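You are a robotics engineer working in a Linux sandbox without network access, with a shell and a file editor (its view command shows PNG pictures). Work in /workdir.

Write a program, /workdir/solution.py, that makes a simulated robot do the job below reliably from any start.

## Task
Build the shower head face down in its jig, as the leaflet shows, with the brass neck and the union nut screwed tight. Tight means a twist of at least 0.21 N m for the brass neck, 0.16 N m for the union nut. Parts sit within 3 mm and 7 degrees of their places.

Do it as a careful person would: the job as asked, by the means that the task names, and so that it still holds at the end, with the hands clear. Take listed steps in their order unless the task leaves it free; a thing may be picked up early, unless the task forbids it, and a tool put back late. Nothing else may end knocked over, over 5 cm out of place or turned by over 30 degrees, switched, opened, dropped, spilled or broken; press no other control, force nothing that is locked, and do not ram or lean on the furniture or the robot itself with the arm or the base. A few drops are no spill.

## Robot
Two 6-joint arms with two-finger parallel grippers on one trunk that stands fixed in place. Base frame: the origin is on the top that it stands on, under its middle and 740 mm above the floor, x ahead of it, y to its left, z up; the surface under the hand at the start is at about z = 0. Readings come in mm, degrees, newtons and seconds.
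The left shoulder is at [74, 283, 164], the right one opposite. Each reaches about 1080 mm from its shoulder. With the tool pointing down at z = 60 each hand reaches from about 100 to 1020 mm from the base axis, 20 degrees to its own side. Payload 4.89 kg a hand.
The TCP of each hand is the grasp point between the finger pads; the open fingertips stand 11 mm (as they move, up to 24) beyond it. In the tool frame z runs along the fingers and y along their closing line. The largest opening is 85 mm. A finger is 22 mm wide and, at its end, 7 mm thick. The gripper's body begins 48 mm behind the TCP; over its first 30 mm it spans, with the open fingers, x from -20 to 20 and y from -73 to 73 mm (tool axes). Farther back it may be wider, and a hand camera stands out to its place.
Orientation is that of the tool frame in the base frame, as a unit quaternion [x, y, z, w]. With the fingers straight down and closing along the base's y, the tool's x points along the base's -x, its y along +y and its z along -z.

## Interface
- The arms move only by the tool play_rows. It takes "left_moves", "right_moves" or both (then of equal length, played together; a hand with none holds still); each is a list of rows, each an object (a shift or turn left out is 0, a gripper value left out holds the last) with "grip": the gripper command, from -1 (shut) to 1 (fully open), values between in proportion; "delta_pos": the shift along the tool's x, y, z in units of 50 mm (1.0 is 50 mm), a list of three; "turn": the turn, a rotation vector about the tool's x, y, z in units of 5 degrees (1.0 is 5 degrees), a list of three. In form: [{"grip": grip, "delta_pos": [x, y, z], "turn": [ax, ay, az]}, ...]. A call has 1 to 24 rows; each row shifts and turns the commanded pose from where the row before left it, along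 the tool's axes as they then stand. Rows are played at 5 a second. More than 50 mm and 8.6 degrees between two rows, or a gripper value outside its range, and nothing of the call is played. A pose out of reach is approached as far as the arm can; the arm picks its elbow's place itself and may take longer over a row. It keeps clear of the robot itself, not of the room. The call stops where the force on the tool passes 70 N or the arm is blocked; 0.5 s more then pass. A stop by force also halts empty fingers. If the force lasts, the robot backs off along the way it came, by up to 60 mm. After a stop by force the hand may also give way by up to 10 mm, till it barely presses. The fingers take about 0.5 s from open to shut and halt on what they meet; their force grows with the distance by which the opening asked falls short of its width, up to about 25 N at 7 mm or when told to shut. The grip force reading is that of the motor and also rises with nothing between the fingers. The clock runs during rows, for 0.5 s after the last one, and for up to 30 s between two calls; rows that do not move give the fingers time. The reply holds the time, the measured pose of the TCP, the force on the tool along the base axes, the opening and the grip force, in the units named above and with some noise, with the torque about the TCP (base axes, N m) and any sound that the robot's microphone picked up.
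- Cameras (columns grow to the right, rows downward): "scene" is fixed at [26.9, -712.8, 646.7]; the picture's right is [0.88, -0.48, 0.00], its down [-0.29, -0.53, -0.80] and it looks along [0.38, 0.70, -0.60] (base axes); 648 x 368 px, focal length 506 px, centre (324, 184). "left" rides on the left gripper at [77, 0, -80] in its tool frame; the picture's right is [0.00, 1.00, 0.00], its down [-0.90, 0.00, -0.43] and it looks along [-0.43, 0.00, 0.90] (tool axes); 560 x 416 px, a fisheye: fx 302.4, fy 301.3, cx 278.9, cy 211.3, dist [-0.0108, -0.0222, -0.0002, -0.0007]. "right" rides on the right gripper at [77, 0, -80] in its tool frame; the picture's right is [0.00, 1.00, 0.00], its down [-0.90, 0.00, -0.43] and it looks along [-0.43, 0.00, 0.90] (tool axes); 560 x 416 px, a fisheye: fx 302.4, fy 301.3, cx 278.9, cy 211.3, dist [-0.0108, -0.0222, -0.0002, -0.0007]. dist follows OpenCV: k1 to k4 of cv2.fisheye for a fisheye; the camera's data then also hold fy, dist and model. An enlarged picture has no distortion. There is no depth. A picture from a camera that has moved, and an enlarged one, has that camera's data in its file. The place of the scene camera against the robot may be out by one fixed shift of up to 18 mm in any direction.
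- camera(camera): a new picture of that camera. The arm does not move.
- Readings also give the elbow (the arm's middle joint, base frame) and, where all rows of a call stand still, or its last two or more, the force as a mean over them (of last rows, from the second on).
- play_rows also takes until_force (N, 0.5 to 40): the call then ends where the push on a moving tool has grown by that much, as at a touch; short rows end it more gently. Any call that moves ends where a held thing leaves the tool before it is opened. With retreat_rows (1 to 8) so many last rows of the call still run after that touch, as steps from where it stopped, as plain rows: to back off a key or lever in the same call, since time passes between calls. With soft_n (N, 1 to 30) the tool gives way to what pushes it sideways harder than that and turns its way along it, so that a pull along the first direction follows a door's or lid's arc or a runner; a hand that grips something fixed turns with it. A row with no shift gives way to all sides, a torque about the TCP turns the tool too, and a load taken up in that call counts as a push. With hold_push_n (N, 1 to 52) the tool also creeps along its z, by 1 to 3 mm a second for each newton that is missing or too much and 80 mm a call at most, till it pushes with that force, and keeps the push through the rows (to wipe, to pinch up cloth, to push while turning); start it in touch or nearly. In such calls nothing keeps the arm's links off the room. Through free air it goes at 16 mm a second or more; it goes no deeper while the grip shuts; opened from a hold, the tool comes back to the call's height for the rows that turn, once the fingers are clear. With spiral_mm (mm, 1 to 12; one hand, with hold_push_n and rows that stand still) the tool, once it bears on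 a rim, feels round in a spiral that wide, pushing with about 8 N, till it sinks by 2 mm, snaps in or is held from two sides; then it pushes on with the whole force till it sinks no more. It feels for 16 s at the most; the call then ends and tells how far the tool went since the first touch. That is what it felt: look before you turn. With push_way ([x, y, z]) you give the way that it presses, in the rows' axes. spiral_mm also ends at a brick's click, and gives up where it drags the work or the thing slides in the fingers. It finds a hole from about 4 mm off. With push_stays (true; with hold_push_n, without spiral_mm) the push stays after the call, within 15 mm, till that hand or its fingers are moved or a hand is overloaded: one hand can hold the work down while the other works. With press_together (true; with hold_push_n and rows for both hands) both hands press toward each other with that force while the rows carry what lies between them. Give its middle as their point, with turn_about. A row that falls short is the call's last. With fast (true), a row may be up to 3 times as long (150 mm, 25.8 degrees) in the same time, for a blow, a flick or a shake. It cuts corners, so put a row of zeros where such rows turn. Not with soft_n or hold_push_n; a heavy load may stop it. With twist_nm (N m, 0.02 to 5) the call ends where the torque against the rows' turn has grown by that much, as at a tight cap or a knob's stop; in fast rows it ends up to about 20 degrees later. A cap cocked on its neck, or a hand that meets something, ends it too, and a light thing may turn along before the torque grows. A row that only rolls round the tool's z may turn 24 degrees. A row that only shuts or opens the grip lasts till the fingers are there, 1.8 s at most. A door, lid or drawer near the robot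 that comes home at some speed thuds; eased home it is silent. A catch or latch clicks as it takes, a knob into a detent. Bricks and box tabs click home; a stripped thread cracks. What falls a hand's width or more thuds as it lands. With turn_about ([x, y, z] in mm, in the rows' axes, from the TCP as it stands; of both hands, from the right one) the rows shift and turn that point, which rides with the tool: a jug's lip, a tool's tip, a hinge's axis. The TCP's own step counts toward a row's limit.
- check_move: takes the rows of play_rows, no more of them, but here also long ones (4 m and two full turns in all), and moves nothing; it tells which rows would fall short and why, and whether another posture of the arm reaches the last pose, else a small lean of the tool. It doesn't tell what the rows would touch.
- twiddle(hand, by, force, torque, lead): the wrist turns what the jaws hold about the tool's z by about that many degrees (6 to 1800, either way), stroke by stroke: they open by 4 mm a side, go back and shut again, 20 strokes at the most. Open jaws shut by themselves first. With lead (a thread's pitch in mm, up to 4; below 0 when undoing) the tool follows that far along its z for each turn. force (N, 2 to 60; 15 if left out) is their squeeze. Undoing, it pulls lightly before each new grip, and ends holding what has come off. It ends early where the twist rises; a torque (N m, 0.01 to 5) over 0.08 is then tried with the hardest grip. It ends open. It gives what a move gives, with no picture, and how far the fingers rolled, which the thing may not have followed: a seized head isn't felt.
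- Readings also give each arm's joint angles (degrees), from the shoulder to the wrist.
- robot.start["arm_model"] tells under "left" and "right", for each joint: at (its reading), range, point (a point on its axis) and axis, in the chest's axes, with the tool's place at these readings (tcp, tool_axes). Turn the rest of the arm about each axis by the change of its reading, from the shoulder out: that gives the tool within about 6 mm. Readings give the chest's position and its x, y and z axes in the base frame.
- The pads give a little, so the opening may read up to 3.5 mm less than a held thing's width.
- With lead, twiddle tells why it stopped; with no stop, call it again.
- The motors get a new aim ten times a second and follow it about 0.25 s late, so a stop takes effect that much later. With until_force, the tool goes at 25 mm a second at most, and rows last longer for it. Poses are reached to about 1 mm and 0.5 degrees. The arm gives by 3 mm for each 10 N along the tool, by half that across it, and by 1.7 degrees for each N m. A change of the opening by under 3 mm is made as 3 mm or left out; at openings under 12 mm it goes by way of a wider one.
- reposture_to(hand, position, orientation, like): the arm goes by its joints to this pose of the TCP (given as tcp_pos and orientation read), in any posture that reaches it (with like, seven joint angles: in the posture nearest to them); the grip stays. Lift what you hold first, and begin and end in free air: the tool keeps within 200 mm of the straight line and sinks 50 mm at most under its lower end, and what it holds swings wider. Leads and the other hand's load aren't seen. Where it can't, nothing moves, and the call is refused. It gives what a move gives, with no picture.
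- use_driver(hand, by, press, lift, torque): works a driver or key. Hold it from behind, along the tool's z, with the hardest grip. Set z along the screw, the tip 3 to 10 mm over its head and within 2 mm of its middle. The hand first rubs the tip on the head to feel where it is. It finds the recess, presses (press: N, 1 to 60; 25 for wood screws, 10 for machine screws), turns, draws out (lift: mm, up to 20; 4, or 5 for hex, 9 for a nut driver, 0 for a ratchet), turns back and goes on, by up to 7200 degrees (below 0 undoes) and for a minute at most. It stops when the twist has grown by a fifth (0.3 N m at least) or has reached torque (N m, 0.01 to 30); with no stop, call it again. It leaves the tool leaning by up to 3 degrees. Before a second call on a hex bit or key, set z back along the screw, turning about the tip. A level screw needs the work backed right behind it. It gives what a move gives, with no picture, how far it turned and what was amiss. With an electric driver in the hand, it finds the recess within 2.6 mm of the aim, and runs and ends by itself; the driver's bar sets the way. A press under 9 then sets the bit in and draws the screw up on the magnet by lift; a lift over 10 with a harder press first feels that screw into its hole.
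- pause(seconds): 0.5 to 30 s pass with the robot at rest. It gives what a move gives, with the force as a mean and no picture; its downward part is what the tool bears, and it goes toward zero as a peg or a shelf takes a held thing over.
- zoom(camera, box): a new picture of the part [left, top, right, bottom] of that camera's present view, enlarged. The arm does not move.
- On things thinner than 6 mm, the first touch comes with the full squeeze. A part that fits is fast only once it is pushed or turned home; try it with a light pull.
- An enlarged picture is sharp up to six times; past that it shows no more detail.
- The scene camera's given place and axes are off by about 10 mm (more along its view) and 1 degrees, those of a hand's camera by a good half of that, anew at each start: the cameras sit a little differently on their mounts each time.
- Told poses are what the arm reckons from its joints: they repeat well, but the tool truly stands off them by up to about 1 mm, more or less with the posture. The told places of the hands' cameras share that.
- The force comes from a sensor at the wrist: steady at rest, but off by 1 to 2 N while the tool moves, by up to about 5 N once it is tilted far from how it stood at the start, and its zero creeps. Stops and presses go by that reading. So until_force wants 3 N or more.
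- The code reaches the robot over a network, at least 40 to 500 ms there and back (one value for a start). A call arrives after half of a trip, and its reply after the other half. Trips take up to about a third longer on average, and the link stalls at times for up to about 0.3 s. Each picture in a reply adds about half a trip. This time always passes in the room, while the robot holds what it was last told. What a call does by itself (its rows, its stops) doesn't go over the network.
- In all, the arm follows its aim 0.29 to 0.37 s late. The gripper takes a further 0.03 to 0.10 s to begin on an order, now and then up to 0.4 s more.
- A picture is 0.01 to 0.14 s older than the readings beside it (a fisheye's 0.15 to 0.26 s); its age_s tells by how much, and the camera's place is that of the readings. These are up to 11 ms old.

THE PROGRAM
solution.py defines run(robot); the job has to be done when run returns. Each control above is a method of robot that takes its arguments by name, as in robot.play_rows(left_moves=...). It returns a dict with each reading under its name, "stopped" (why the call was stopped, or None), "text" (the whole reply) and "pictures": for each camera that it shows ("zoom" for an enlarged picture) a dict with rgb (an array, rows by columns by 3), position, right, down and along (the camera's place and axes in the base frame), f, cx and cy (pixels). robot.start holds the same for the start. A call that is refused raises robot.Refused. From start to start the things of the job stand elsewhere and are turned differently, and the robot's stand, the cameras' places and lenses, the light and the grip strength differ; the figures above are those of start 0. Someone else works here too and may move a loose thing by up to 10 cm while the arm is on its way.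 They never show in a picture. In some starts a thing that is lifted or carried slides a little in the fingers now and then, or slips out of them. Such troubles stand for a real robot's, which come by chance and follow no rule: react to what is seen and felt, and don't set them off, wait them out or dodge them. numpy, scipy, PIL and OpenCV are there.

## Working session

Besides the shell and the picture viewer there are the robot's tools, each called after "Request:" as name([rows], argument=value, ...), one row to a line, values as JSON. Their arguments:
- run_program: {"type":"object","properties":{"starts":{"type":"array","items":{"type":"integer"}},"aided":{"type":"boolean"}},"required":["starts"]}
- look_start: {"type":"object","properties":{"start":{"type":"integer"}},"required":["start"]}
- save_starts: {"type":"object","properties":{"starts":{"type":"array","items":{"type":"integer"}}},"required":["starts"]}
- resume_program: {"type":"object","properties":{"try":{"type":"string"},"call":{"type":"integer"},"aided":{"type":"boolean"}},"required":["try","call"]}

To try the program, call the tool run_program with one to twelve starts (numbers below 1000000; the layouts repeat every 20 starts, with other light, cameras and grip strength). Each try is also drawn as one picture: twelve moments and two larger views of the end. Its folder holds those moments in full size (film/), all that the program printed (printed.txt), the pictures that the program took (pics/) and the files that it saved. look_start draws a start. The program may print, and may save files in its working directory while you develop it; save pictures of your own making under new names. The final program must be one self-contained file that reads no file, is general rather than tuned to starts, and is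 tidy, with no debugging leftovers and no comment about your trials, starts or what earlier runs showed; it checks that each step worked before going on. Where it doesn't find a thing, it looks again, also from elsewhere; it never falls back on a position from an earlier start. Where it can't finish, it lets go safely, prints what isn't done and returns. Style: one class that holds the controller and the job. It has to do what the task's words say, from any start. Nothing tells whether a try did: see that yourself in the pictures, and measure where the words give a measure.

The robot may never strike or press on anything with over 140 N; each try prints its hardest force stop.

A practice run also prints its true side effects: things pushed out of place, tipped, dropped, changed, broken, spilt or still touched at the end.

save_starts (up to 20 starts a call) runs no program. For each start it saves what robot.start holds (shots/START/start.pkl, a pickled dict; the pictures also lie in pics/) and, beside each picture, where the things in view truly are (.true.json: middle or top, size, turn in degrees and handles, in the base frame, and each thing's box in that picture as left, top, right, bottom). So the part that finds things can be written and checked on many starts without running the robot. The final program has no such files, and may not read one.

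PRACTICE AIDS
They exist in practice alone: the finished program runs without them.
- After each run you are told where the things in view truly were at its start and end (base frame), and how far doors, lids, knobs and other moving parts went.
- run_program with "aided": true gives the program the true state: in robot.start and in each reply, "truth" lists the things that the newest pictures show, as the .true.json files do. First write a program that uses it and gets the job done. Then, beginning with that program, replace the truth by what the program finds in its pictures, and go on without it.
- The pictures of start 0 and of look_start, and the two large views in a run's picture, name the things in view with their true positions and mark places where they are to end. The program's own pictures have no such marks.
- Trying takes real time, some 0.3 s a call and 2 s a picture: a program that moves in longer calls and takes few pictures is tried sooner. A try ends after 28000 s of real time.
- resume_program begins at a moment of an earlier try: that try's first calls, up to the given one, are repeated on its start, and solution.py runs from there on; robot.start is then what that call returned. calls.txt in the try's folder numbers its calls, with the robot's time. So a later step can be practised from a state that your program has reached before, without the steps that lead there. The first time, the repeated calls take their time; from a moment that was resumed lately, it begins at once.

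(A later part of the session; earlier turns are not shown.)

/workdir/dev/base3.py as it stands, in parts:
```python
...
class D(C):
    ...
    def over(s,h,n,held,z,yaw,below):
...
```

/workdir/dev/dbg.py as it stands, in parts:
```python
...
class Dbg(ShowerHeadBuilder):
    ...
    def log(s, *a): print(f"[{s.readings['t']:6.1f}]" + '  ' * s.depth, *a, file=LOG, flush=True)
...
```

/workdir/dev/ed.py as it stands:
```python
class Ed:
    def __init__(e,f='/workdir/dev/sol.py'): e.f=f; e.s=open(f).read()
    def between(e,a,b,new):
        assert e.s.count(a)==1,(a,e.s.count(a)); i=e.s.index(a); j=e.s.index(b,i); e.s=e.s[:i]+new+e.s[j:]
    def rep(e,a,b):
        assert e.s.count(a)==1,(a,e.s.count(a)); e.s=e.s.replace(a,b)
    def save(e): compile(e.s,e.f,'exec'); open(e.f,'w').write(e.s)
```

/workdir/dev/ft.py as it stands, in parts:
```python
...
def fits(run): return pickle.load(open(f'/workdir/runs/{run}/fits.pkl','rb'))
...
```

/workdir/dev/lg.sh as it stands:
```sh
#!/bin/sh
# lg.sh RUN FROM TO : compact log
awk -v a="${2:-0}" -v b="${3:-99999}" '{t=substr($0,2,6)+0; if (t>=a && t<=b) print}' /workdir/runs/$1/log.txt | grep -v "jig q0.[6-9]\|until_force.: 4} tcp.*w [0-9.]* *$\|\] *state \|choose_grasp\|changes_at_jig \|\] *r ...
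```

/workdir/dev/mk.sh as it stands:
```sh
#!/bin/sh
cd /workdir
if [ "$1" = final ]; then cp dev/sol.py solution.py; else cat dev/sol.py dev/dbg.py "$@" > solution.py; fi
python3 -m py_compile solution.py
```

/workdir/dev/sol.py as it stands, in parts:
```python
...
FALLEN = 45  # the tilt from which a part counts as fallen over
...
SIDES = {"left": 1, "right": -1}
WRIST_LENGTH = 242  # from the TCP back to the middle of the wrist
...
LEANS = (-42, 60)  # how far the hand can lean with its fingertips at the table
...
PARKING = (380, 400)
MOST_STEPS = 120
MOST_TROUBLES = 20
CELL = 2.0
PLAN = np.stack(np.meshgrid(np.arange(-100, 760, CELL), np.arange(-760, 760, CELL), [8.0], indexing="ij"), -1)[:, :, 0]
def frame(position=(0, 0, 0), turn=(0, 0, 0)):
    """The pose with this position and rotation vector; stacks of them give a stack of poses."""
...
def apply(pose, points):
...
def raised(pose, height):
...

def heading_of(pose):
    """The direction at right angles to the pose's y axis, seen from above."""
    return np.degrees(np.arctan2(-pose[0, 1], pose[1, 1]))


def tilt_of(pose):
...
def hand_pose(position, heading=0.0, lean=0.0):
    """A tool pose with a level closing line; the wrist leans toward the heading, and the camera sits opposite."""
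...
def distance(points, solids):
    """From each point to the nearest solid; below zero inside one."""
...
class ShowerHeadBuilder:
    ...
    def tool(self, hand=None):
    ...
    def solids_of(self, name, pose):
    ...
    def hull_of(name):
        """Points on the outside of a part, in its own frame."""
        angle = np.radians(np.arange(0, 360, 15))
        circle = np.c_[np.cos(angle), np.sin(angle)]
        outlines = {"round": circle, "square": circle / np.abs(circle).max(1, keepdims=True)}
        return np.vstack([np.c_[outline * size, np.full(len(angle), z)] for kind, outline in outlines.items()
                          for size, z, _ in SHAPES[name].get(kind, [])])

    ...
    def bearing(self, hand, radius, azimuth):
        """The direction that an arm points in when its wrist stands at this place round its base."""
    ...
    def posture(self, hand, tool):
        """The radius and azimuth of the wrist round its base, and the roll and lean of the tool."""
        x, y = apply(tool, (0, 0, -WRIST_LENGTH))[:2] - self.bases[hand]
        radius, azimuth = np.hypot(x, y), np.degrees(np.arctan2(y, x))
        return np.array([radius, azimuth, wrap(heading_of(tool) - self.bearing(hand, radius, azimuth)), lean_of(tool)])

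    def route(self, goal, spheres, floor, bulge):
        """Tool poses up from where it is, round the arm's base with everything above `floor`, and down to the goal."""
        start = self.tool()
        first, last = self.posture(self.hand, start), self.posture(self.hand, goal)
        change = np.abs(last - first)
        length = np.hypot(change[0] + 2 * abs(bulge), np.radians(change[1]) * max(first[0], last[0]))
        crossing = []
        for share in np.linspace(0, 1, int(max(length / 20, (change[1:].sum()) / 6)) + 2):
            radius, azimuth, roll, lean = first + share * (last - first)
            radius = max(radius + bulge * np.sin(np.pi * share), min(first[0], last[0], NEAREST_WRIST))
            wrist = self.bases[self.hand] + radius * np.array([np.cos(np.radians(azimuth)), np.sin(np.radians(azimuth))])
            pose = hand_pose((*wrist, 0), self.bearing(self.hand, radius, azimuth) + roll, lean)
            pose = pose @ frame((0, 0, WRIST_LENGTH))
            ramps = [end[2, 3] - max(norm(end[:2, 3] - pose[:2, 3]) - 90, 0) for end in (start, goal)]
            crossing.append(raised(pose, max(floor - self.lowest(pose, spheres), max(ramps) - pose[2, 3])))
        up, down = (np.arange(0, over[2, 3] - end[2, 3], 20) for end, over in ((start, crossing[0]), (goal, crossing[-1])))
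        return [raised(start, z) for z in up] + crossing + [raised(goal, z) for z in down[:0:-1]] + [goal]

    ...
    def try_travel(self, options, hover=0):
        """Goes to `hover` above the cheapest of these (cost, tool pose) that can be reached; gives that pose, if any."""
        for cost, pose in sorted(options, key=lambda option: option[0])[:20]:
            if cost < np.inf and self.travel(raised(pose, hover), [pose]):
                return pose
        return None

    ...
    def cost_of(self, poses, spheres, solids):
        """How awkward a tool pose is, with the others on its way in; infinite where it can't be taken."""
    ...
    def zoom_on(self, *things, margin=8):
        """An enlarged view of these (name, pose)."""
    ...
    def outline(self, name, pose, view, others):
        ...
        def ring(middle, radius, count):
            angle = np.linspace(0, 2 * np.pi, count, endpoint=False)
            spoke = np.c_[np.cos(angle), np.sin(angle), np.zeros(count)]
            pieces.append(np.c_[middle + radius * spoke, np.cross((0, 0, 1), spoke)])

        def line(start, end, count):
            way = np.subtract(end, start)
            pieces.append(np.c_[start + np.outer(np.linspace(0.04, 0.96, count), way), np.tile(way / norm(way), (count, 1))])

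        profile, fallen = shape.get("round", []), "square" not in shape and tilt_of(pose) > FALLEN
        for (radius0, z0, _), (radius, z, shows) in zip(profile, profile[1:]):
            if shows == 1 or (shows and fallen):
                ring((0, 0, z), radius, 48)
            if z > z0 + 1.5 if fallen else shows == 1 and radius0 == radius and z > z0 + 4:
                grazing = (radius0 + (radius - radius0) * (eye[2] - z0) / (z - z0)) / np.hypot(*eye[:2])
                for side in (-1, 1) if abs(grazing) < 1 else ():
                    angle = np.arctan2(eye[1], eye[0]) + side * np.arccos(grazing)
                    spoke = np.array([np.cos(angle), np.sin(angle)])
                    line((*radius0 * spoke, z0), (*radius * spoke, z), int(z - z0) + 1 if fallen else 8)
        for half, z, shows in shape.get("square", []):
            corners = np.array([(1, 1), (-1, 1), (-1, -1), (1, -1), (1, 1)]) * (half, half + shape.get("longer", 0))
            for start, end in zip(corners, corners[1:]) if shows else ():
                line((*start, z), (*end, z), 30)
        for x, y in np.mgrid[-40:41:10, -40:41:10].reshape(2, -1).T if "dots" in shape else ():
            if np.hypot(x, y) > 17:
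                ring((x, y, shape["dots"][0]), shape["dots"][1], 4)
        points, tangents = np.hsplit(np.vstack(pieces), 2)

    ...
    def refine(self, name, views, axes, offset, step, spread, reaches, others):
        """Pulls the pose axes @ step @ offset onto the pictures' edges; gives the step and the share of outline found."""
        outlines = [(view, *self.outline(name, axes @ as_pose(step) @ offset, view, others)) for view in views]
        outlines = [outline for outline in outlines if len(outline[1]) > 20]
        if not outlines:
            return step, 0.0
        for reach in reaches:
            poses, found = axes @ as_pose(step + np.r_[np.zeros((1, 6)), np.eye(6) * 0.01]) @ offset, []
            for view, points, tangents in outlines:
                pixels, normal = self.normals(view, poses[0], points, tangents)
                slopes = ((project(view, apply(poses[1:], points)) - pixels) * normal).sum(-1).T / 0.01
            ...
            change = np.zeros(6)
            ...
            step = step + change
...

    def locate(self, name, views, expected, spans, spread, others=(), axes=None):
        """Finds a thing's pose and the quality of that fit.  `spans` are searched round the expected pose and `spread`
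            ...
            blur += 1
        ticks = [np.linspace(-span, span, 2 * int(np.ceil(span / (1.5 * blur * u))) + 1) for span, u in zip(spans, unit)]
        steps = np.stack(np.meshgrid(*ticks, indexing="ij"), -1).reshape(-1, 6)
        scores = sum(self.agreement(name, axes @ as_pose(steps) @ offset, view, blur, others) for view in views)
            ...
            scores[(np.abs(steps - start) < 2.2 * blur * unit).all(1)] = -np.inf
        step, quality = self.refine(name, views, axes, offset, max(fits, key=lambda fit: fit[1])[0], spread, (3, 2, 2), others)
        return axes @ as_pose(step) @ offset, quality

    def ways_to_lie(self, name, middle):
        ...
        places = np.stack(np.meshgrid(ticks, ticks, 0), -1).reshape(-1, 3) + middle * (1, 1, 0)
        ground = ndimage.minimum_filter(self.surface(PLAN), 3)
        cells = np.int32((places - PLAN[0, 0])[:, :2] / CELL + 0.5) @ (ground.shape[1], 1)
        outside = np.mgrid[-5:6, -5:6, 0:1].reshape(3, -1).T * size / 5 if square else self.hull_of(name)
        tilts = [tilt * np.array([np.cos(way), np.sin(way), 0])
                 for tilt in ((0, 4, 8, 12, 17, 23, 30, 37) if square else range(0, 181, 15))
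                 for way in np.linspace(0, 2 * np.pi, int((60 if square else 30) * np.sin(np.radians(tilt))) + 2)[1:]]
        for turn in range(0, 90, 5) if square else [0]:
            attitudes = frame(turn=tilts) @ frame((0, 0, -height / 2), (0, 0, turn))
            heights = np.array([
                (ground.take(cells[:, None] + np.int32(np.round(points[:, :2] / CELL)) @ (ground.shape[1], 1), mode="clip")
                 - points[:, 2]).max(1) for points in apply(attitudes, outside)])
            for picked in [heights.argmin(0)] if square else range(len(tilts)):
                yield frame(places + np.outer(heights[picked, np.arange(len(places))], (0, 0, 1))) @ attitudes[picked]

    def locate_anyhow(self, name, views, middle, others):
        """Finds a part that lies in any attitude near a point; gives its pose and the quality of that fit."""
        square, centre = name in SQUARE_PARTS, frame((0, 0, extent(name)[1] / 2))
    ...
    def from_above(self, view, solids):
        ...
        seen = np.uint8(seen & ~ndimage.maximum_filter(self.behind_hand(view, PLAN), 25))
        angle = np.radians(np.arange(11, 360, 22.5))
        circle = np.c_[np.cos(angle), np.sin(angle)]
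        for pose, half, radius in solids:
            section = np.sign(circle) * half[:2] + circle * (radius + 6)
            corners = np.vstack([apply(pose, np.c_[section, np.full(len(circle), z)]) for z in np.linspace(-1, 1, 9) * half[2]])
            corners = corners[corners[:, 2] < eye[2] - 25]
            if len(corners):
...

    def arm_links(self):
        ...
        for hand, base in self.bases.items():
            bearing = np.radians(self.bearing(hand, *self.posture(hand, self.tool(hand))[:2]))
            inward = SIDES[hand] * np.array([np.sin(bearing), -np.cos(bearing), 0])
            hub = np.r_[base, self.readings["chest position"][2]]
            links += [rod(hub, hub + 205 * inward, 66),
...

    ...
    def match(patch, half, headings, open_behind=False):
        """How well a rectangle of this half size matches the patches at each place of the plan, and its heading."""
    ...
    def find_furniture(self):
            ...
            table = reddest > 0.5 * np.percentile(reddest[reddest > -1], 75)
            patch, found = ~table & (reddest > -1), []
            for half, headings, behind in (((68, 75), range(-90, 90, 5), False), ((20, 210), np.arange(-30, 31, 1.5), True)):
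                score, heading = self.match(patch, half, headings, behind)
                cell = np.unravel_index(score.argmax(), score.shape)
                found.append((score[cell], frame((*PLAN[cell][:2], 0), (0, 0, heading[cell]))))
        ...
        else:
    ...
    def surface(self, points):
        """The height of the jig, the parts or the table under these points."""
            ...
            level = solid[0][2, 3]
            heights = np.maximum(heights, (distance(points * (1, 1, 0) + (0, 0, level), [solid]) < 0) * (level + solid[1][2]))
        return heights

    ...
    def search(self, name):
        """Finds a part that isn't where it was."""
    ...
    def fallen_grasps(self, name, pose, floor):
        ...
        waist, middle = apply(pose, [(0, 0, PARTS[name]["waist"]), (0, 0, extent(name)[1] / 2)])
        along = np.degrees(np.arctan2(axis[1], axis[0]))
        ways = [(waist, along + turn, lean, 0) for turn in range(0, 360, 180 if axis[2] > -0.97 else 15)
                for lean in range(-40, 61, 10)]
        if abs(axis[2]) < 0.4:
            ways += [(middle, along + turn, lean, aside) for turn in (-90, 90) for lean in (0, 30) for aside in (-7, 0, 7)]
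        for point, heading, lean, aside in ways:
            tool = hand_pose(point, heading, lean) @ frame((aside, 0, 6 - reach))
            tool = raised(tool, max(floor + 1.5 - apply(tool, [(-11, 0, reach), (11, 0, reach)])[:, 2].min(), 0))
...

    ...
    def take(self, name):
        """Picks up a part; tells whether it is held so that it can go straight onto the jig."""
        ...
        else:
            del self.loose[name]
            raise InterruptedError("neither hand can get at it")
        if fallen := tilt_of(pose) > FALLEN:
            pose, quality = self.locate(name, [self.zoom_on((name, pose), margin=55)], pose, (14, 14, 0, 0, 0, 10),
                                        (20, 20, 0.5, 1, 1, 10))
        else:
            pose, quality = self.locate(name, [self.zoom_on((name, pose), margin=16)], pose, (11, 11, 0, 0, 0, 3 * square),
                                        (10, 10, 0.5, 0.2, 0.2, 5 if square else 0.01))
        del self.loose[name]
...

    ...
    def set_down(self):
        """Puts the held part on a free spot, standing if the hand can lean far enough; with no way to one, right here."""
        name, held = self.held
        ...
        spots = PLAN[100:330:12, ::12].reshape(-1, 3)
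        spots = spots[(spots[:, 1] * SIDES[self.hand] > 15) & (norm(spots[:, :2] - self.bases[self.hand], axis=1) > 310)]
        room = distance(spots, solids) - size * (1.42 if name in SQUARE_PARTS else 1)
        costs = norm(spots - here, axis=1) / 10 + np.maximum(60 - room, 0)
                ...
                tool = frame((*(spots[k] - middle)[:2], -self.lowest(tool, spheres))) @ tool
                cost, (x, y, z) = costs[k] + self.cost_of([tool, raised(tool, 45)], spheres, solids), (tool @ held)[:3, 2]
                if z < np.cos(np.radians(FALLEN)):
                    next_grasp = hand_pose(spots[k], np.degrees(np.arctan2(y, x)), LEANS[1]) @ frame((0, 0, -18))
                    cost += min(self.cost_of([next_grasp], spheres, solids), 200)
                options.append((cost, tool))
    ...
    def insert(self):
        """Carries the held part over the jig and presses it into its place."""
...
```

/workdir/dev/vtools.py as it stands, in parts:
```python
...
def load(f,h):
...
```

```bash
cd /workdir && cp dev/sol.py dev/sol_v4.py && cat > tmp/e.py <<'EOF'
import sys; sys.path.insert(0,'dev')
from ed import Ed
e=Ed()
e.rep('''def heading_of(pose):''','''def spoke(angle):
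    """The level unit vector at this angle; angles give a stack of them."""
    angle = np.radians(angle)
    return np.stack([np.cos(angle), np.sin(angle), np.zeros_like(angle)], -1)


def direction(vector):
    return np.degrees(np.arctan2(vector[1], vector[0]))


def heading_of(pose):''')
e.rep('''            wrist = self.bases[self.hand] + radius * np.array([np.cos(np.radians(azimuth)), np.sin(np.radians(azimuth))])
''','''            wrist = self.bases[self.hand] + radius * spoke(azimuth)[:2]
''')
e.rep('''        up, down = (np.arange(0, over[2, 3] - end[2, 3], 20) for end, over in ((start, crossing[0]), (goal, crossing[-1])))
''','''        up, down = np.arange(0, (crossing[0] - start)[2, 3], 20), np.arange(0, (crossing[-1] - goal)[2, 3], 20)
''')
e.rep('''Goes to `hover` above the cheapest of these (cost, tool pose) that can be reached; gives that pose, if any.''','''Goes to `hover` above the cheapest of these (cost, tool pose) that is in reach; gives that pose, if any.''')
e.rep('''        angle = np.radians(np.arange(0, 360, 15))
        circle = np.c_[np.cos(angle), np.sin(angle)]
        outlines = {"round": circle, "square": circle / np.abs(circle).max(1, keepdims=True)}
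        return np.vstack([np.c_[outline * size, np.full(len(angle), z)] for kind, outline in outlines.items()
''','''        circle = spoke(np.arange(0, 360, 15))
        outlines = {"round": circle, "square": circle / np.abs(circle).max(1, keepdims=True)}
        return np.vstack([outline * size + (0, 0, z) for kind, outline in outlines.items()
''')
e.rep('''        x, y = apply(tool, (0, 0, -WRIST_LENGTH))[:2] - self.bases[hand]
        radius, azimuth = np.hypot(x, y), np.degrees(np.arctan2(y, x))
''','''        wrist = apply(tool, (0, 0, -WRIST_LENGTH))[:2] - self.bases[hand]
        radius, azimuth = norm(wrist), direction(wrist)
''')
e.rep('''            angle = np.linspace(0, 2 * np.pi, count, endpoint=False)
            spoke = np.c_[np.cos(angle), np.sin(angle), np.zeros(count)]
            pieces.append(np.c_[middle + radius * spoke, np.cross((0, 0, 1), spoke)])
''','''            angles = np.arange(count) * 360 / count
            pieces.append(np.c_[middle + radius * spoke(angles), spoke(angles + 90)])
''')
e.rep('''            way = np.subtract(end, start)
            pieces.append(np.c_[start + np.outer(np.linspace(0.04, 0.96, count), way), np.tile(way / norm(way), (count, 1))])
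''','''            way, shares = np.subtract(end, start), np.linspace(0.04, 0.96, count)
            pieces.append(np.c_[start + np.outer(shares, way), np.tile(way / norm(way), (count, 1))])
''')
e.rep('''                    angle = np.arctan2(eye[1], eye[0]) + side * np.arccos(grazing)
                    spoke = np.array([np.cos(angle), np.sin(angle)])
                    line((*radius0 * spoke, z0), (*radius * spoke, z), int(z - z0) + 1 if fallen else 8)
''','''                    out = spoke(direction(eye) + side * np.degrees(np.arccos(grazing)))
                    line(radius0 * out + (0, 0, z0), radius * out + (0, 0, z), int(z - z0) + 1 if fallen else 8)
''')
e.rep('''Pulls the pose axes @ step @ offset onto the pictures' edges; gives the step and the share of outline found.''','''Pulls the pose axes @ step @ offset onto the views' edges; gives the step and the share of outline found.''')
e.rep('''        ticks = [np.linspace(-span, span, 2 * int(np.ceil(span / (1.5 * blur * u))) + 1) for span, u in zip(spans, unit)]
''','''        counts = 2 * np.int32(np.ceil(spans / (1.5 * blur * unit))) + 1
        ticks = [np.linspace(-span, span, count) for span, count in zip(spans, counts)]
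''')
e.rep('''        step, quality = self.refine(name, views, axes, offset, max(fits, key=lambda fit: fit[1])[0], spread, (3, 2, 2), others)
''','''        step, _ = max(fits, key=lambda fit: fit[1])
        step, quality = self.refine(name, views, axes, offset, step, spread, (3, 2, 2), others)
''')
e.between('''        ground = ndimage.minimum_filter(self.surface(PLAN), 3)''','''            for picked in [heights''','''        ground = ndimage.minimum_filter(self.surface(PLAN), 3)
        outside = np.mgrid[-5:6, -5:6, 0:1].reshape(3, -1).T * size / 5 if square else self.hull_of(name)
        tilts = [tilt * spoke(way) for tilt in ((0, 4, 8, 12, 17, 23, 30, 37) if square else range(0, 181, 15))
                 for way in np.linspace(0, 360, int((60 if square else 30) * np.sin(np.radians(tilt))) + 2)[1:]]

        def cells(shifts):
            return np.int32(np.round(shifts[:, :2] / CELL)) @ (ground.shape[1], 1)

        def rest(points):
            under = ground.take(cells(places - PLAN[0, 0])[:, None] + cells(points), mode="clip")
            return (under - points[:, 2]).max(1)

        for turn in range(0, 90, 5) if square else [0]:
            attitudes = frame(turn=tilts) @ frame((0, 0, -height / 2), (0, 0, turn))
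            heights = np.array([rest(points) for points in apply(attitudes, outside)])
''')
e.rep('''        angle = np.radians(np.arange(11, 360, 22.5))
        circle = np.c_[np.cos(angle), np.sin(angle)]
        for pose, half, radius in solids:
            section = np.sign(circle) * half[:2] + circle * (radius + 6)
            corners = np.vstack([apply(pose, np.c_[section, np.full(len(circle), z)]) for z in np.linspace(-1, 1, 9) * half[2]])
''','''        circle = spoke(np.arange(11, 360, 22.5))
        for pose, half, radius in solids:
            section = np.sign(circle) * half + circle * (radius + 6)
            corners = np.vstack([apply(pose, section + (0, 0, z)) for z in np.linspace(-half[2], half[2], 9)])
''')
e.rep('''            bearing = np.radians(self.bearing(hand, *self.posture(hand, self.tool(hand))[:2]))
            inward = SIDES[hand] * np.array([np.sin(bearing), -np.cos(bearing), 0])
''','''            inward = spoke(self.bearing(hand, *self.posture(hand, self.tool(hand))[:2]) - 90 * SIDES[hand])
''')
e.rep('''            patch, found = ~table & (reddest > -1), []
            for half, headings, behind in (((68, 75), range(-90, 90, 5), False), ((20, 210), np.arange(-30, 31, 1.5), True)):
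                score, heading = self.match(patch, half, headings, behind)
''','''            patch, found = ~table & (reddest > -1), []
            for score, heading in (self.match(patch, self.solids_of("jig", frame())[0][1][:2], range(-90, 90, 5)),
                                   self.match(patch, LEAFLET_FOOT, np.arange(-30, 31, 1.5), open_behind=True)):
''')
e.rep('''MOST_STEPS = 120''','''LEAFLET_FOOT = (20, 210)  # the half size of the strip along the leaflet's foot by which it is found
MOST_STEPS = 120''')
e.rep('''            heights = np.maximum(heights, (distance(points * (1, 1, 0) + (0, 0, level), [solid]) < 0) * (level + solid[1][2]))
''','''            over = distance(points * (1, 1, 0) + (0, 0, level), [solid]) < 0
            heights = np.maximum(heights, over * (level + solid[1][2]))
''')
e.rep('''        along = np.degrees(np.arctan2(axis[1], axis[0]))
        ways = [(waist, along + turn, lean, 0)''','''        along = direction(axis)
        ways = [(waist, along + turn, lean, 0)''')
e.rep('''            ways += [(middle, along + turn, lean, aside) for turn in (-90, 90) for lean in (0, 30) for aside in (-7, 0, 7)]
''','''            ways += [(middle, along + turn, lean, aside) for turn in (-90, 90) for lean in (0, 30)
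                     for aside in (-7, 0, 7)]
''')
e.between('''        if fallen := tilt_of(pose) > FALLEN:''','''        del self.loose[name]
        if quality''','''        if fallen := tilt_of(pose) > FALLEN:
            margin, spans, spread = 55, (14, 14, 0, 0, 0, 10), (20, 20, 0.5, 1, 1, 10)
        else:
            margin, spans, spread = 16, (11, 11, 0, 0, 0, 3 * square), (10, 10, 0.5, 0.2, 0.2, 5 if square else 0.01)
        pose, quality = self.locate(name, [self.zoom_on((name, pose), margin=margin)], pose, spans, spread)
''')
e.rep('''Puts the held part on a free spot, standing if the hand can lean far enough; with no way to one, right here.''','''Puts the held part on a free spot, standing if the hand can lean far enough, or else right where it is.''')
e.rep('''        spots = spots[(spots[:, 1] * SIDES[self.hand] > 15) & (norm(spots[:, :2] - self.bases[self.hand], axis=1) > 310)]
''','''        spots = spots[spots[:, 1] * SIDES[self.hand] > 15]
        spots = spots[norm(spots[:, :2] - self.bases[self.hand], axis=1) > 310]
''')
e.rep('''                cost, (x, y, z) = costs[k] + self.cost_of([tool, raised(tool, 45)], spheres, solids), (tool @ held)[:3, 2]
                if z < np.cos(np.radians(FALLEN)):
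                    next_grasp = hand_pose(spots[k], np.degrees(np.arctan2(y, x)), LEANS[1]) @ frame((0, 0, -18))
''','''                cost = costs[k] + self.cost_of([tool, raised(tool, 45)], spheres, solids)
                if tilt_of(tool @ held) > FALLEN:
                    next_grasp = hand_pose(spots[k], direction((tool @ held)[:3, 2]), LEANS[1]) @ frame((0, 0, -18))
''')
e.save()
EOF
python3 tmp/e.py; awk 'length>120 {print NR": "$0}' dev/sol.py; python3 dev/anyt.py 024_start7 46 024_start1 130 193 | cut -c1-100; sed -n '/def set_down/,/def offset_from_jig/p' dev/sol.py | head -5
```

```text
024_start7#46 plate    TRUE old0.34 q0.82 n1268 err0.7 z38/38 t1/1 off44 7s
024_start1#130 limiter  TRUE old0.68 q0.69 n511 err0.9 z6/7 t92/90 off2 6s
024_start1#193 nut      TRUE old0.34 q0.58 n384 err0.7 z17/19 t90/90 off18 5s
    def set_down(self):
        """Puts the held part on a free spot, standing if the hand can lean far enough, or else right where it is."""
        name, held = self.held
        lean = self.lean_to_rest(held)
        spheres, solids, here = self.spheres(self.reading("width") + 16), self.obstacles(), self.tool()[:3, 3]
```

```bash
cd /workdir && dev/mk.sh
```

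```text
(no output)
```

Request:
run_program(starts=[23,40,41,42,44,46,47,49,52,57,58,43])

```text
start 23: the program ran to its end; ended at 993 s after 570 calls; force stops 0; side effects: none; picture: runs/028_start23/film.png
truly, at the start (base frame, mm): spray plate middle [407.0, 164.0, 19.0], turned -6.0 degrees; nozzle mat middle [423.0, -158.0, 7.0], turned -113.0 degrees; chrome cover middle [179.0, 123.0, 11.0], turned 16.0 degrees; flow limiter middle [232.0, -181.0, 9.0], turned 87.0 degrees; swivel ball middle [279.0, 111.0, 17.0], turned -159.0 degrees; inlet strainer middle [457.0, -264.0, 10.0], turned 77.0 degrees; brass neck middle [339.0, -318.0, 12.0], turned 153.0 degrees; union nut middle [317.0, -134.0, 13.0], turned 25.0 degrees; shower head leaflet middle [658.0, 11.0, 133.0], turned -90.0 degrees
truly, at the end (base frame, mm): spray plate middle [330.0, 0.0, 31.0], turned -1.0 degrees; chrome cover middle [330.0, 0.0, 31.0], turned -1.0 degrees; swivel ball middle [330.0, 0.0, 81.0], turned -168.0 degrees; inlet strainer middle [330.0, 0.0, 101.0], turned 107.0 degrees; brass neck middle [330.0, 0.0, 53.0], turned 60.0 degrees; union nut middle [330.0, 0.0, 70.0], turned 21.0 degrees
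At the spray plate: it isn't where it was seen.
At the brass neck: it slipped out of the fingers.
At the brass neck: it slipped out of the fingers.
At the brass neck: it slipped out of the fingers.
The shower head is built.

start 40: the program ran to its end; ended at 668 s after 399 calls; force stops 0; side effects: none; picture: runs/028_start40/film.png
truly, at the start (base frame, mm): spray plate middle [184.0, 130.0, 19.0], turned 105.0 degrees; nozzle mat middle [396.0, -161.0, 7.0], turned 99.0 degrees; chrome cover middle [460.0, 299.0, 11.0], turned 74.0 degrees; flow limiter middle [311.0, -238.0, 9.0], turned 122.0 degrees; swivel ball middle [469.0, -3.0, 17.0], turned 51.0 degrees; inlet strainer middle [281.0, -194.0, 10.0], turned -147.0 degrees; brass neck middle [344.0, -298.0, 12.0], turned 4.0 degrees; union nut middle [149.0, 12.0, 13.0], turned 142.0 degrees; shower head leaflet middle [607.0, -26.0, 133.0], turned -91.0 degrees
truly, at the end (base frame, mm): spray plate middle [330.0, 0.0, 31.0], turned 89.0 degrees; chrome cover middle [330.0, 0.0, 31.0], turned -2.0 degrees; swivel ball middle [330.0, 0.0, 81.0], turned 46.0 degrees; inlet strainer middle [330.0, 0.0, 101.0], turned -117.0 degrees; brass neck middle [330.0, 0.0, 53.0], turned 18.0 degrees; union nut middle [330.0, 0.0, 70.0], turned -128.0 degrees
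The shower head is built.

start 41: the program ran to its end; ended at 738 s after 418 calls; force stops 0; side effects: none; picture: runs/028_start41/film.png
truly, at the start (base frame, mm): spray plate middle [159.0, 78.0, 19.0], turned 152.0 degrees; nozzle mat middle [305.0, -172.0, 7.0], turned 114.0 degrees; chrome cover middle [467.0, 376.0, 11.0], turned 7.0 degrees; flow limiter middle [237.0, -19.0, 9.0], turned -48.0 degrees; swivel ball middle [415.0, 130.0, 17.0], turned -176.0 degrees; inlet strainer middle [442.0, -164.0, 10.0], turned 55.0 degrees; brass neck middle [300.0, -291.0, 12.0], turned 89.0 degrees; union nut middle [426.0, -85.0, 13.0], turned -130.0 degrees; shower head leaflet middle [599.0, -62.0, 133.0], turned -95.0 degrees
truly, at the end (base frame, mm): spray plate middle [330.0, 0.0, 31.0], turned 179.0 degrees; chrome cover middle [330.0, 0.0, 31.0], turned -1.0 degrees; swivel ball middle [330.0, 0.0, 81.0], turned 146.0 degrees; inlet strainer middle [330.0, -1.0, 101.0], turned 85.0 degrees; brass neck middle [330.0, 0.0, 53.0], turned 101.0 degrees; union nut middle [330.0, 0.0, 70.0], turned -99.0 degrees
The shower head is built.

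start 42: the program ran to its end; ended at 1909 s after 846 calls; force stops 0; side effects: none; picture: runs/028_start42/film.png
truly, at the start (base frame, mm): spray plate middle [49.0, 179.0, 19.0], turned -120.0 degrees; nozzle mat middle [313.0, 118.0, 7.0], turned 1.0 degrees; chrome cover middle [286.0, 425.0, 11.0], turned 66.0 degrees; flow limiter middle [141.0, -232.0, 9.0], turned -62.0 degrees; swivel ball middle [74.0, 47.0, 17.0], turned 17.0 degrees; inlet strainer middle [191.0, -262.0, 10.0], turned 102.0 degrees; brass neck middle [294.0, -88.0, 12.0], turned 179.0 degrees; union nut middle [268.0, -256.0, 13.0], turned -12.0 degrees; shower head leaflet middle [478.0, 4.0, 133.0], turned -88.0 degrees
truly, at the end (base frame, mm): spray plate middle [180.0, 50.0, 31.0], turned 179.0 degrees; chrome cover middle [180.0, 50.0, 31.0], turned -1.0 degrees; swivel ball middle [180.0, 50.0, 81.0], turned 67.0 degrees; inlet strainer middle [180.0, 50.0, 101.0], turned 133.0 degrees; brass neck middle [180.0, 50.0, 53.0], turned -168.0 degrees; union nut middle [180.0, 50.0, 70.0], turned 44.0 degrees
The shower head is built.

start 44: the program ran to its end; ended at 804 s after 474 calls; force stops 0; side effects: none; picture: runs/028_start44/film.png
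truly, at the start (base frame, mm): spray plate middle [131.0, 202.0, 19.0], turned 146.0 degrees; nozzle mat middle [458.0, -55.0, 7.0], turned 75.0 degrees; chrome cover middle [407.0, 303.0, 11.0], turned 131.0 degrees; flow limiter middle [491.0, -220.0, 9.0], turned -95.0 degrees; swivel ball middle [222.0, 375.0, 17.0], turned 81.0 degrees; inlet strainer middle [353.0, -255.0, 10.0], turned -110.0 degrees; brass neck middle [348.0, -348.0, 12.0], turned -30.0 degrees; shower head leaflet middle [654.0, -81.0, 133.0], turned -88.0 degrees
truly, at the end (base frame, mm): spray plate middle [330.0, 0.0, 31.0], turned 179.0 degrees; chrome cover middle [330.0, 0.0, 31.0], turned 89.0 degrees; swivel ball middle [330.0, 0.0, 81.0], turned 14.0 degrees; inlet strainer middle [330.0, 0.0, 101.0], turned -80.0 degrees; brass neck middle [330.0, 0.0, 53.0], turned 13.0 degrees; union nut middle [330.0, 0.0, 70.0], turned 102.0 degrees
The shower head is built.

start 46: the program ran to its end; ended at 853 s after 427 calls; force stops 0; side effects: none; picture: runs/028_start46/film.png
truly, at the start (base frame, mm): spray plate middle [212.0, 248.0, 19.0], turned 59.0 degrees; nozzle mat middle [422.0, 65.0, 7.0], turned 17.0 degrees; chrome cover middle [408.0, 333.0, 11.0], turned -156.0 degrees; flow limiter middle [464.0, -17.0, 9.0], turned -55.0 degrees; swivel ball middle [168.0, 76.0, 17.0], turned -145.0 degrees; brass neck middle [314.0, -261.0, 12.0], turned 57.0 degrees; union nut middle [158.0, 8.0, 13.0], turned -63.0 degrees; shower head leaflet middle [604.0, 124.0, 133.0], turned -89.0 degrees
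truly, at the end (base frame, mm): spray plate middle [280.0, 50.0, 31.0], turned 89.0 degrees; chrome cover middle [280.0, 50.0, 31.0], turned 179.0 degrees; swivel ball middle [279.0, 50.0, 81.0], turned -149.0 degrees; inlet strainer middle [280.0, 50.0, 101.0], turned -60.0 degrees; brass neck middle [280.0, 50.0, 53.0], turned 103.0 degrees; union nut middle [280.0, 50.0, 70.0], turned 28.0 degrees; shower head leaflet middle [604.0, 124.0, 133.0], turned -89.0 degrees
The shower head is built.

start 47: the program ran to its end; ended at 777 s after 390 calls; force stops 0; side effects: none; picture: runs/028_start47/film.png
truly, at the start (base frame, mm): spray plate middle [454.0, 138.0, 19.0], turned -137.0 degrees; nozzle mat middle [199.0, -160.0, 7.0], turned -79.0 degrees; chrome cover middle [236.0, 144.0, 11.0], turned -16.0 degrees; flow limiter middle [455.0, -49.0, 9.0], turned 145.0 degrees; swivel ball middle [169.0, -70.0, 17.0], turned 32.0 degrees; inlet strainer middle [511.0, -29.0, 10.0], turned 106.0 degrees; brass neck middle [326.0, -261.0, 12.0], turned -128.0 degrees; union nut middle [514.0, -263.0, 13.0], turned 24.0 degrees; shower head leaflet middle [662.0, -80.0, 133.0], turned -89.0 degrees
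truly, at the end (base frame, mm): spray plate middle [330.0, -50.0, 31.0], turned 179.0 degrees; chrome cover middle [330.0, -51.0, 31.0], turned -1.0 degrees; flow limiter middle [330.0, -50.0, 64.0], turned 150.0 degrees; swivel ball middle [330.0, -50.0, 81.0], turned 29.0 degrees; inlet strainer middle [330.0, -50.0, 101.0], turned 105.0 degrees; brass neck middle [330.0, -50.0, 53.0], turned -106.0 degrees; union nut middle [330.0, -50.0, 70.0], turned 53.0 degrees
The shower head is built.

start 49: the program ran to its end; ended at 883 s after 437 calls; force stops 0; side effects: none; picture: runs/028_start49/film.png
truly, at the start (base frame, mm): spray plate middle [276.0, 144.0, 19.0], turned -50.0 degrees; nozzle mat middle [476.0, -225.0, 7.0], turned -27.0 degrees; chrome cover middle [460.0, 267.0, 11.0], turned 94.0 degrees; flow limiter middle [143.0, -14.0, 9.0], turned 97.0 degrees; swivel ball middle [158.0, 229.0, 17.0], turned 124.0 degrees; inlet strainer middle [504.0, -340.0, 10.0], turned -73.0 degrees; brass neck middle [361.0, -227.0, 12.0], turned 84.0 degrees; union nut middle [82.0, -97.0, 13.0], turned 96.0 degrees; shower head leaflet middle [656.0, -25.0, 133.0], turned -89.0 degrees
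truly, at the end (base frame, mm): spray plate middle [330.0, -50.0, 31.0], turned -91.0 degrees; chrome cover middle [330.0, -50.0, 31.0], turned 88.0 degrees; swivel ball middle [330.0, -50.0, 81.0], turned 117.0 degrees; inlet strainer middle [330.0, -49.0, 101.0], turned -43.0 degrees; brass neck middle [330.0, -50.0, 53.0], turned 97.0 degrees; union nut middle [330.0, -50.0, 70.0], turned 63.0 degrees
The shower head is built.

start 52: the program ran to its end; ended at 753 s after 446 calls; force stops 0; side effects: none; picture: runs/028_start52/film.png
truly, at the start (base frame, mm): spray plate middle [140.0, -50.0, 19.0], turned -37.0 degrees; nozzle mat middle [164.0, -294.0, 7.0], turned -68.0 degrees; chrome cover middle [360.0, 218.0, 11.0], turned -66.0 degrees; flow limiter middle [402.0, 61.0, 9.0], turned 72.0 degrees; swivel ball middle [454.0, 59.0, 17.0], turned 74.0 degrees; inlet strainer middle [317.0, -331.0, 10.0], turned 165.0 degrees; brass neck middle [256.0, -240.0, 12.0], turned -95.0 degrees; union nut middle [519.0, -108.0, 13.0], turned -55.0 degrees; shower head leaflet middle [668.0, -182.0, 133.0], turned -92.0 degrees
truly, at the end (base frame, mm): spray plate middle [330.0, -100.0, 31.0], turned -91.0 degrees; chrome cover middle [330.0, -100.0, 31.0], turned -91.0 degrees; flow limiter middle [330.0, -100.0, 64.0], turned 37.0 degrees; swivel ball middle [329.0, -100.0, 81.0], turned 71.0 degrees; inlet strainer middle [330.0, -100.0, 101.0], turned -165.0 degrees; brass neck middle [330.0, -100.0, 53.0], turned -94.0 degrees; union nut middle [330.0, -100.0, 70.0], turned -54.0 degrees; shower head leaflet middle [668.0, -182.0, 133.0], turned -92.0 degrees
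The shower head is built.

start 57: the program ran to its end; ended at 910 s after 433 calls; force stops 0; side effects: none; picture: runs/028_start57/film.png
truly, at the start (base frame, mm): spray plate middle [359.0, 155.0, 19.0], turned -38.0 degrees; nozzle mat middle [448.0, -250.0, 7.0], turned 65.0 degrees; chrome cover middle [347.0, 357.0, 11.0], turned 11.0 degrees; flow limiter middle [496.0, 77.0, 9.0], turned 114.0 degrees; swivel ball middle [218.0, -53.0, 17.0], turned 123.0 degrees; inlet strainer middle [322.0, -215.0, 10.0], turned 117.0 degrees; brass neck middle [478.0, -92.0, 12.0], turned -20.0 degrees; union nut middle [403.0, -375.0, 13.0], turned -4.0 degrees; shower head leaflet middle [640.0, -103.0, 133.0], turned -95.0 degrees
truly, at the end (base frame, mm): spray plate middle [330.0, -50.0, 31.0], turned -91.0 degrees; chrome cover middle [330.0, -49.0, 31.0], turned -90.0 degrees; flow limiter middle [330.0, -50.0, 64.0], turned 78.0 degrees; swivel ball middle [329.0, -50.0, 81.0], turned 118.0 degrees; inlet strainer middle [329.0, -50.0, 101.0], turned 147.0 degrees; brass neck middle [330.0, -50.0, 53.0], turned -1.0 degrees; union nut middle [330.0, -50.0, 70.0], turned 59.0 degrees
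At the brass neck: the fingers didn't close on it.
The shower head is built.

start 58: the program ran to its end; ended at 790 s after 456 calls; force stops 0; side effects: none; picture: runs/028_start58/film.png
truly, at the start (base frame, mm): spray plate middle [176.0, 51.0, 19.0], turned 140.0 degrees; nozzle mat middle [254.0, -330.0, 7.0], turned -92.0 degrees; chrome cover middle [376.0, 317.0, 11.0], turned 158.0 degrees; flow limiter middle [166.0, -103.0, 9.0], turned -160.0 degrees; swivel ball middle [426.0, -59.0, 17.0], turned 83.0 degrees; inlet strainer middle [507.0, -330.0, 10.0], turned -70.0 degrees; brass neck middle [29.0, -146.0, 12.0], turned -117.0 degrees; union nut middle [417.0, -211.0, 13.0], turned 31.0 degrees; shower head leaflet middle [609.0, -65.0, 133.0], turned -91.0 degrees
truly, at the end (base frame, mm): spray plate middle [280.0, -100.0, 31.0], turned 89.0 degrees; chrome cover middle [280.0, -100.0, 31.0], turned 89.0 degrees; flow limiter middle [280.0, -100.0, 64.0], turned -167.0 degrees; swivel ball middle [279.0, -100.0, 81.0], turned 77.0 degrees; inlet strainer middle [280.0, -99.0, 101.0], turned -41.0 degrees; brass neck middle [280.0, -100.0, 53.0], turned -162.0 degrees; union nut middle [280.0, -100.0, 70.0], turned 60.0 degrees
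At the spray plate: it slipped out of the fingers.
The shower head is built.

start 43: the program ran to its end; ended at 796 s after 448 calls; force stops 0; side effects: none; picture: runs/028_start43/film.png
truly, at the start (base frame, mm): spray plate middle [407.0, 164.0, 19.0], turned -6.0 degrees; nozzle mat middle [423.0, -158.0, 7.0], turned -113.0 degrees; chrome cover middle [179.0, 122.0, 11.0], turned 16.0 degrees; flow limiter middle [232.0, -181.0, 9.0], turned 87.0 degrees; swivel ball middle [279.0, 111.0, 17.0], turned -159.0 degrees; inlet strainer middle [457.0, -264.0, 10.0], turned 77.0 degrees; brass neck middle [339.0, -318.0, 12.0], turned 153.0 degrees; union nut middle [317.0, -134.0, 13.0], turned 25.0 degrees; shower head leaflet middle [658.0, 11.0, 133.0], turned -90.0 degrees
truly, at the end (base frame, mm): spray plate middle [330.0, 0.0, 31.0], turned -1.0 degrees; chrome cover middle [330.0, 0.0, 31.0], turned -1.0 degrees; swivel ball middle [329.0, 0.0, 81.0], turned -164.0 degrees; inlet strainer middle [330.0, 0.0, 101.0], turned 106.0 degrees; brass neck middle [330.0, 0.0, 53.0], turned 163.0 degrees; union nut middle [330.0, 0.0, 70.0], turned 23.0 degrees
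At the brass neck: it isn't where it was seen.
The shower head is built.
```

```bash
cd /workdir; dev/lg.sh 028_start42 60 1909 130 | grep -v "any#.*q0.[0-3]\|until_force\|fit#.*q0.[6-9]\|id#" | head -70
```

```text
[63.3] -> [-0.7 -0.9 1.6 0.2 0.1 0. ] [180.6 49.9 0. ] h-0.2 t0.0
[72.6] calibrate left
[92.5] -> [-3.3 0.5 -5.1 0.1 0.2 0.2] [179.8 50.9 0. ] h0.3 t0.0
[102.2] survey left
[158.8] ->
[158.8] take right plate
[172.3] -> lean10 head-75 w40.3
[179.5] -> w18.1 held [3.8 0.2 -37.1 -12. -4.8 134.5] lean10 head-75
[179.5] set_down left
[205.4] any#105 plate q0.79 mid[460.6 369. 18.4] t0 at[459.7 368.7 18.9] 7s 
[205.4] take left plate
[218.1] -> lean0 head45 w40.3
[225.3] -> w18.1 held [-0.2 0.6 -36. -0.1 -0.1 -0. ] lean0 head45
[225.3] insert left
[257.6] take left mat
[264.6] -> lean-0 head2 w50.0
[272.5] -> w28.1 held [0.4 0.8 -28.4 -0.1 -0.1 -0. ] lean-0 head2
[272.5] insert left
[301] take left cover
[312.9] -> lean20 head36 w70.3
[321] -> w48.1 held [8.2 0.6 -33.8 -5.3 -19.7 29.6] lean20 head36
[321] set_down left
[340.2] any#122 cover q0.92 mid[388.9 440.4 10.4] t0 at[388.8 440.1 10.3] 4s 
[340.2] take left cover
[352.4] -> lean0 head60 w69.9
[359.9] -> w48.1 held [-0.1 0.3 -32.3 0.1 -0.4 0.2] lean0 head60
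[359.9] insert left
[397.7] take left neck
[416] -> lean0 head30 w53.3
[423.4] -> w31.8 held [0.3 0.4 -26. -0.1 0.2 -30.3] lean-0 head30
[423.4] insert right
[449.2] screw right neck
[511.5] twiddle {by: 720, force: 20, torque: 0.27, lead: 1.5} tcp[180.8 49.7 68.1] F [0.4, -0.4, 0.2] w 48.1 
[548.9] twiddle {by: 720, force: 20, torque: 0.27, lead: 1.5} tcp[181.1 49.2 67.9] F [0.1, -0.9, -0.3] w 48.5 the twist at the wri
[548.9] measure_twist right
[556.1] -> 0.440
[567] take right limiter
[576] -> lean20 head60 w35.5
[582.9] -> w13.7 held [9.1 0.2 -35.3 10.7 -18.1 -59.2] lean20 head60
[582.9] set_down right
[602.3] any#143 limiter q0.75 mid[196.2 -135. 8.3] t0 at[196.1 -135.1 8.8] 9s 
[602.3] take right limiter
[617.6] -> lean-0 head45 w35.5
[624.9] -> w14.1 held [0.3 0.2 -34.9 -0.1 -0. -45.2] lean0 head45
[624.9] insert right
[651.2] take right ball
[671.7] -> lean-20 head-90 w35.5
[678.6] -> w20.0 held [-11.7 0.1 -42.8 16. 15.6 88.9] lean-20 head-90
[678.6] set_down left
[705.4] any#153 ball q0.69 mid[73.5 47.8 15.2] t0 at[73.6 48. 15.8] 11s 
[705.4] take left ball
[725.9] -> lean-20 head-90 w35.1
[733] -> w20.0 held [-11.3 -0.3 -42.6 15.3 16.1 89.1] lean-20 head-90
[733] set_down left
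[760.7] any#156 ball q0.70 mid[74.1 47.4 15.2] t0 at[74.1 47.5 16. ] 10s 
[760.7] take left ball
[780] -> lean-20 head-90 w35.1
[786.9] -> w19.6 held [-11.6 0.2 -42.8 15.6 15.6 88.8] lean-20 head-90
[786.9] set_down left
[814.5] any#159 ball q0.70 mid[73.9 47. 15.5] t0 at[74. 47.1 15.8] 9s 
[814.5] take left ball
[832.9] -> lean-20 head-90 w35.5
[840] -> w19.6 held [-12.2 -0.1 -41.7 16. 16.1 89.1] lean-20 head-90
[840] set_down left
[869] any#162 ball q0.69 mid[73.6 46.8 15.9] t1 at[73.7 47.4 15.9] 10s 
[869] take left ball
[888.4] -> lean-20 head-90 w34.8
[895.5] -> w19.6 held [-11.5 -0.2 -41.7 15.7 16.3 88.7] lean-20 head-90
[895.5] set_down left
[924] any#165 ball q0.70 mid[73.5 47. 15.7] t0 at[73.3 47.5 16.2] 12s 
```

```bash
cd /workdir && cat > dev/marg.py <<'EOF'
import sys,glob,pickle,re,os; sys.path.insert(0,'/workdir/dev')
from sol import *
R={}; tw={'neck':[],'nut':[]}
for pat in sys.argv[1:]:
  for d in sorted(glob.glob(f'/workdir/runs/{pat}*')):
    for i,f in enumerate(pickle.load(open(d+'/fits.pkl','rb'))):
        if f.get('quiet') or 'spans' not in f: continue
        s=tuple(f['spans']); k='cal' if s[0]==16 else 'jig' if f['name']=='jig' else 'inspect' if len(f['views'])==2 else 'hand' if f['axes'] is not None else 'hover'
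        if k!='cal': R.setdefault((k,f['name']),[]).append((round(f['q'],2),d.split('start')[1]+'#'+str(i)))
    n=None
    for l in open(d+'/log.txt'):
        m=re.search(r'screw \w+ (\w+)',l)
        if m: n=m.group(1)
        m=re.search(r'-> (-?\d\.\d\d\d)$',l)
        if m: tw[n].append(float(m.group(1)))
for k in sorted(R): v=sorted(R[k]); print(k,len(v),'med %.2f'%v[len(v)//2][0],*['%.2f(%s)'%x for x in v[:4]])
print({k:sorted(v) for k,v in tw.items()})
EOF
python3 dev/marg.py 026 028
```

```text
('hand', 'ball') 60 med 0.66 0.40(42#182) 0.40(42#185) 0.40(42#188) 0.40(42#191)
('hand', 'cover') 45 med 0.80 0.63(46#81) 0.69(44#76) 0.69(47#73) 0.73(34#66)
('hand', 'limiter') 45 med 0.75 0.70(35#83) 0.70(35#84) 0.70(41#92) 0.71(36#81)
('hand', 'mat') 47 med 0.81 0.55(52#81) 0.67(58#122) 0.69(47#66) 0.71(58#121)
('hand', 'neck') 46 med 0.85 0.78(23#105) 0.81(49#110) 0.82(25#70) 0.82(30#107)
('hand', 'nut') 47 med 0.77 0.69(25#94) 0.70(42#208) 0.71(35#97) 0.73(23#130)
('hand', 'plate') 46 med 0.81 0.56(47#58) 0.74(25#46) 0.75(34#51) 0.76(34#52)
('hand', 'strainer') 46 med 0.48 0.41(46#123) 0.42(41#117) 0.43(30#164) 0.43(47#116)
('hover', 'ball') 39 med 0.73 0.51(42#187) 0.52(42#184) 0.52(42#190) 0.53(42#181)
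('hover', 'cover') 24 med 0.86 0.82(43#72) 0.83(25#58) 0.84(23#76) 0.84(28#58)
('hover', 'limiter') 27 med 0.82 0.01(31#170) 0.64(30#125) 0.77(23#114) 0.79(30#127)
('hover', 'mat') 26 med 0.87 0.83(31#142) 0.84(35#57) 0.84(52#83) 0.85(25#51)
('hover', 'neck') 32 med 0.80 0.01(43#79) 0.24(28#68) 0.64(23#94) 0.66(23#89)
('hover', 'nut') 26 med 0.88 0.74(25#93) 0.81(28#101) 0.82(35#96) 0.82(49#136)
('hover', 'plate') 26 med 0.83 0.24(23#58) 0.76(34#50) 0.78(35#47) 0.80(25#44)
('hover', 'strainer') 27 med 0.83 0.80(36#104) 0.81(25#107) 0.81(30#162) 0.81(31#200)
('inspect', 'ball') 21 med 0.69 0.59(23#127) 0.62(43#108) 0.62(57#106) 0.64(34#95)
('inspect', 'cover') 27 med 0.71 0.62(43#78) 0.63(23#88) 0.64(57#81) 0.66(34#70)
('inspect', 'limiter') 21 med 0.75 0.70(28#93) 0.72(36#85) 0.72(58#151) 0.73(35#88)
('inspect', 'mat') 21 med 0.88 0.86(28#57) 0.86(57#65) 0.87(23#75) 0.87(49#100)
('inspect', 'neck') 44 med 0.67 0.59(23#109) 0.59(57#92) 0.62(30#111) 0.63(25#74)
('inspect', 'nut') 44 med 0.74 0.65(57#113) 0.69(30#161) 0.70(25#102) 0.70(46#117)
('inspect', 'plate') 21 med 0.77 0.67(34#56) 0.69(25#50) 0.72(43#64) 0.72(58#116)
('inspect', 'strainer') 21 med 0.75 0.70(40#115) 0.72(25#113) 0.72(41#121) 0.72(44#129)
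('jig', 'jig') 774 med 0.99 0.05(23#9) 0.55(23#8) 0.63(23#79) 0.63(43#75)
{'neck': [0.26, 0.27, 0.28, 0.29, 0.3, 0.32, 0.33, 0.34, 0.34, 0.36, 0.38, 0.39, 0.43, 0.44, 0.45, 0.46, 0.48, 0.5, 0.51, 0.56, 0.58], 'nut': [0.22, 0.24, 0.25, 0.25, 0.25, 0.26, 0.26, 0.26, 0.26, 0.27, 0.27, 0.27, 0.28, 0.28, 0.28, 0.28, 0.28, 0.29, 0.29, 0.31, 0.5]}
```

```bash
cd /workdir && grep -c CHECK runs/028_start42/log.txt; grep CHECK runs/028_start42/log.txt | cut -c1-230 | sed 's/  */ /g' | awk 'NR<4'; grep "any#.*ball\|state" runs/028_start42/log.txt | sed 's/  */ /g' | cut -c1-70 | awk '{printf "%s | ", $0}' | sed 's/ t[01] at\[[^|]*//g; s/any#[0-9]* ball//g' | cut -c250-1700; python3 dev/ft.py 4 420 028_start46 123r 123 028_start42 152 182
```

```text
0
 | [ 651.2] state 359 | [ 651.2] state 359 | [ 705.4]  q0.69 mid[73.5 47.8 15.2]| [ 705.4] state 383 | [ 760.7]  q0.70 mid[74.1 47.4 15.2]| [ 760.7] state 403 | [ 814.5]  q0.70 mid[73.9 47. 15.5]| [ 814.5] state 423 | [ 869.0]  q0.69 mid[73.6 46.8 15.9]| [ 869.0] state 443 | [ 924.0]  q0.70 mid[73.5 47. 15.7]| [ 924.0] state 463 | [ 980.3]  q0.70 mid[73.3 46.8 15.8]| [ 980.3] state 483 | [1038.8]  q0.70 mid[73.5 46.4 15.3]| [1038.8] state 503 | [1096.6]  q0.70 mid[73.7 46. 16.1]| [1096.6] state 523 | [1155.3]  q0.71 mid[74.2 46. 15.7]| [1155.3] state 543 | [1213.0]  q0.69 mid[74.6 45.4 15.2]| [1213.0] state 563 | [1291.5]  q0.71 mid[74.1 45.1 15.7]| [1291.5] state 586 | [1359.3]  q0.71 mid[74. 45.1 15.7]| [1359.3] state 607 | [1428.2]  q0.71 mid[73.9 45.3 16.1]| [1428.2] state 628 | [1498.2]  q0.73 mid[73.5 45.1 15.4]| [1498.2] state 649 | [1547.5]  q0.71 mid[292.5 201.2 15.8]| [1547.5] state 671 | [1598.6] state 702 | [1598.6] state 702 | [1640.3] state 727 | [1694.1] state 762 | [1809.7] state 785 | [1844.5] state 807 | [1896.3] state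 841 | 
```

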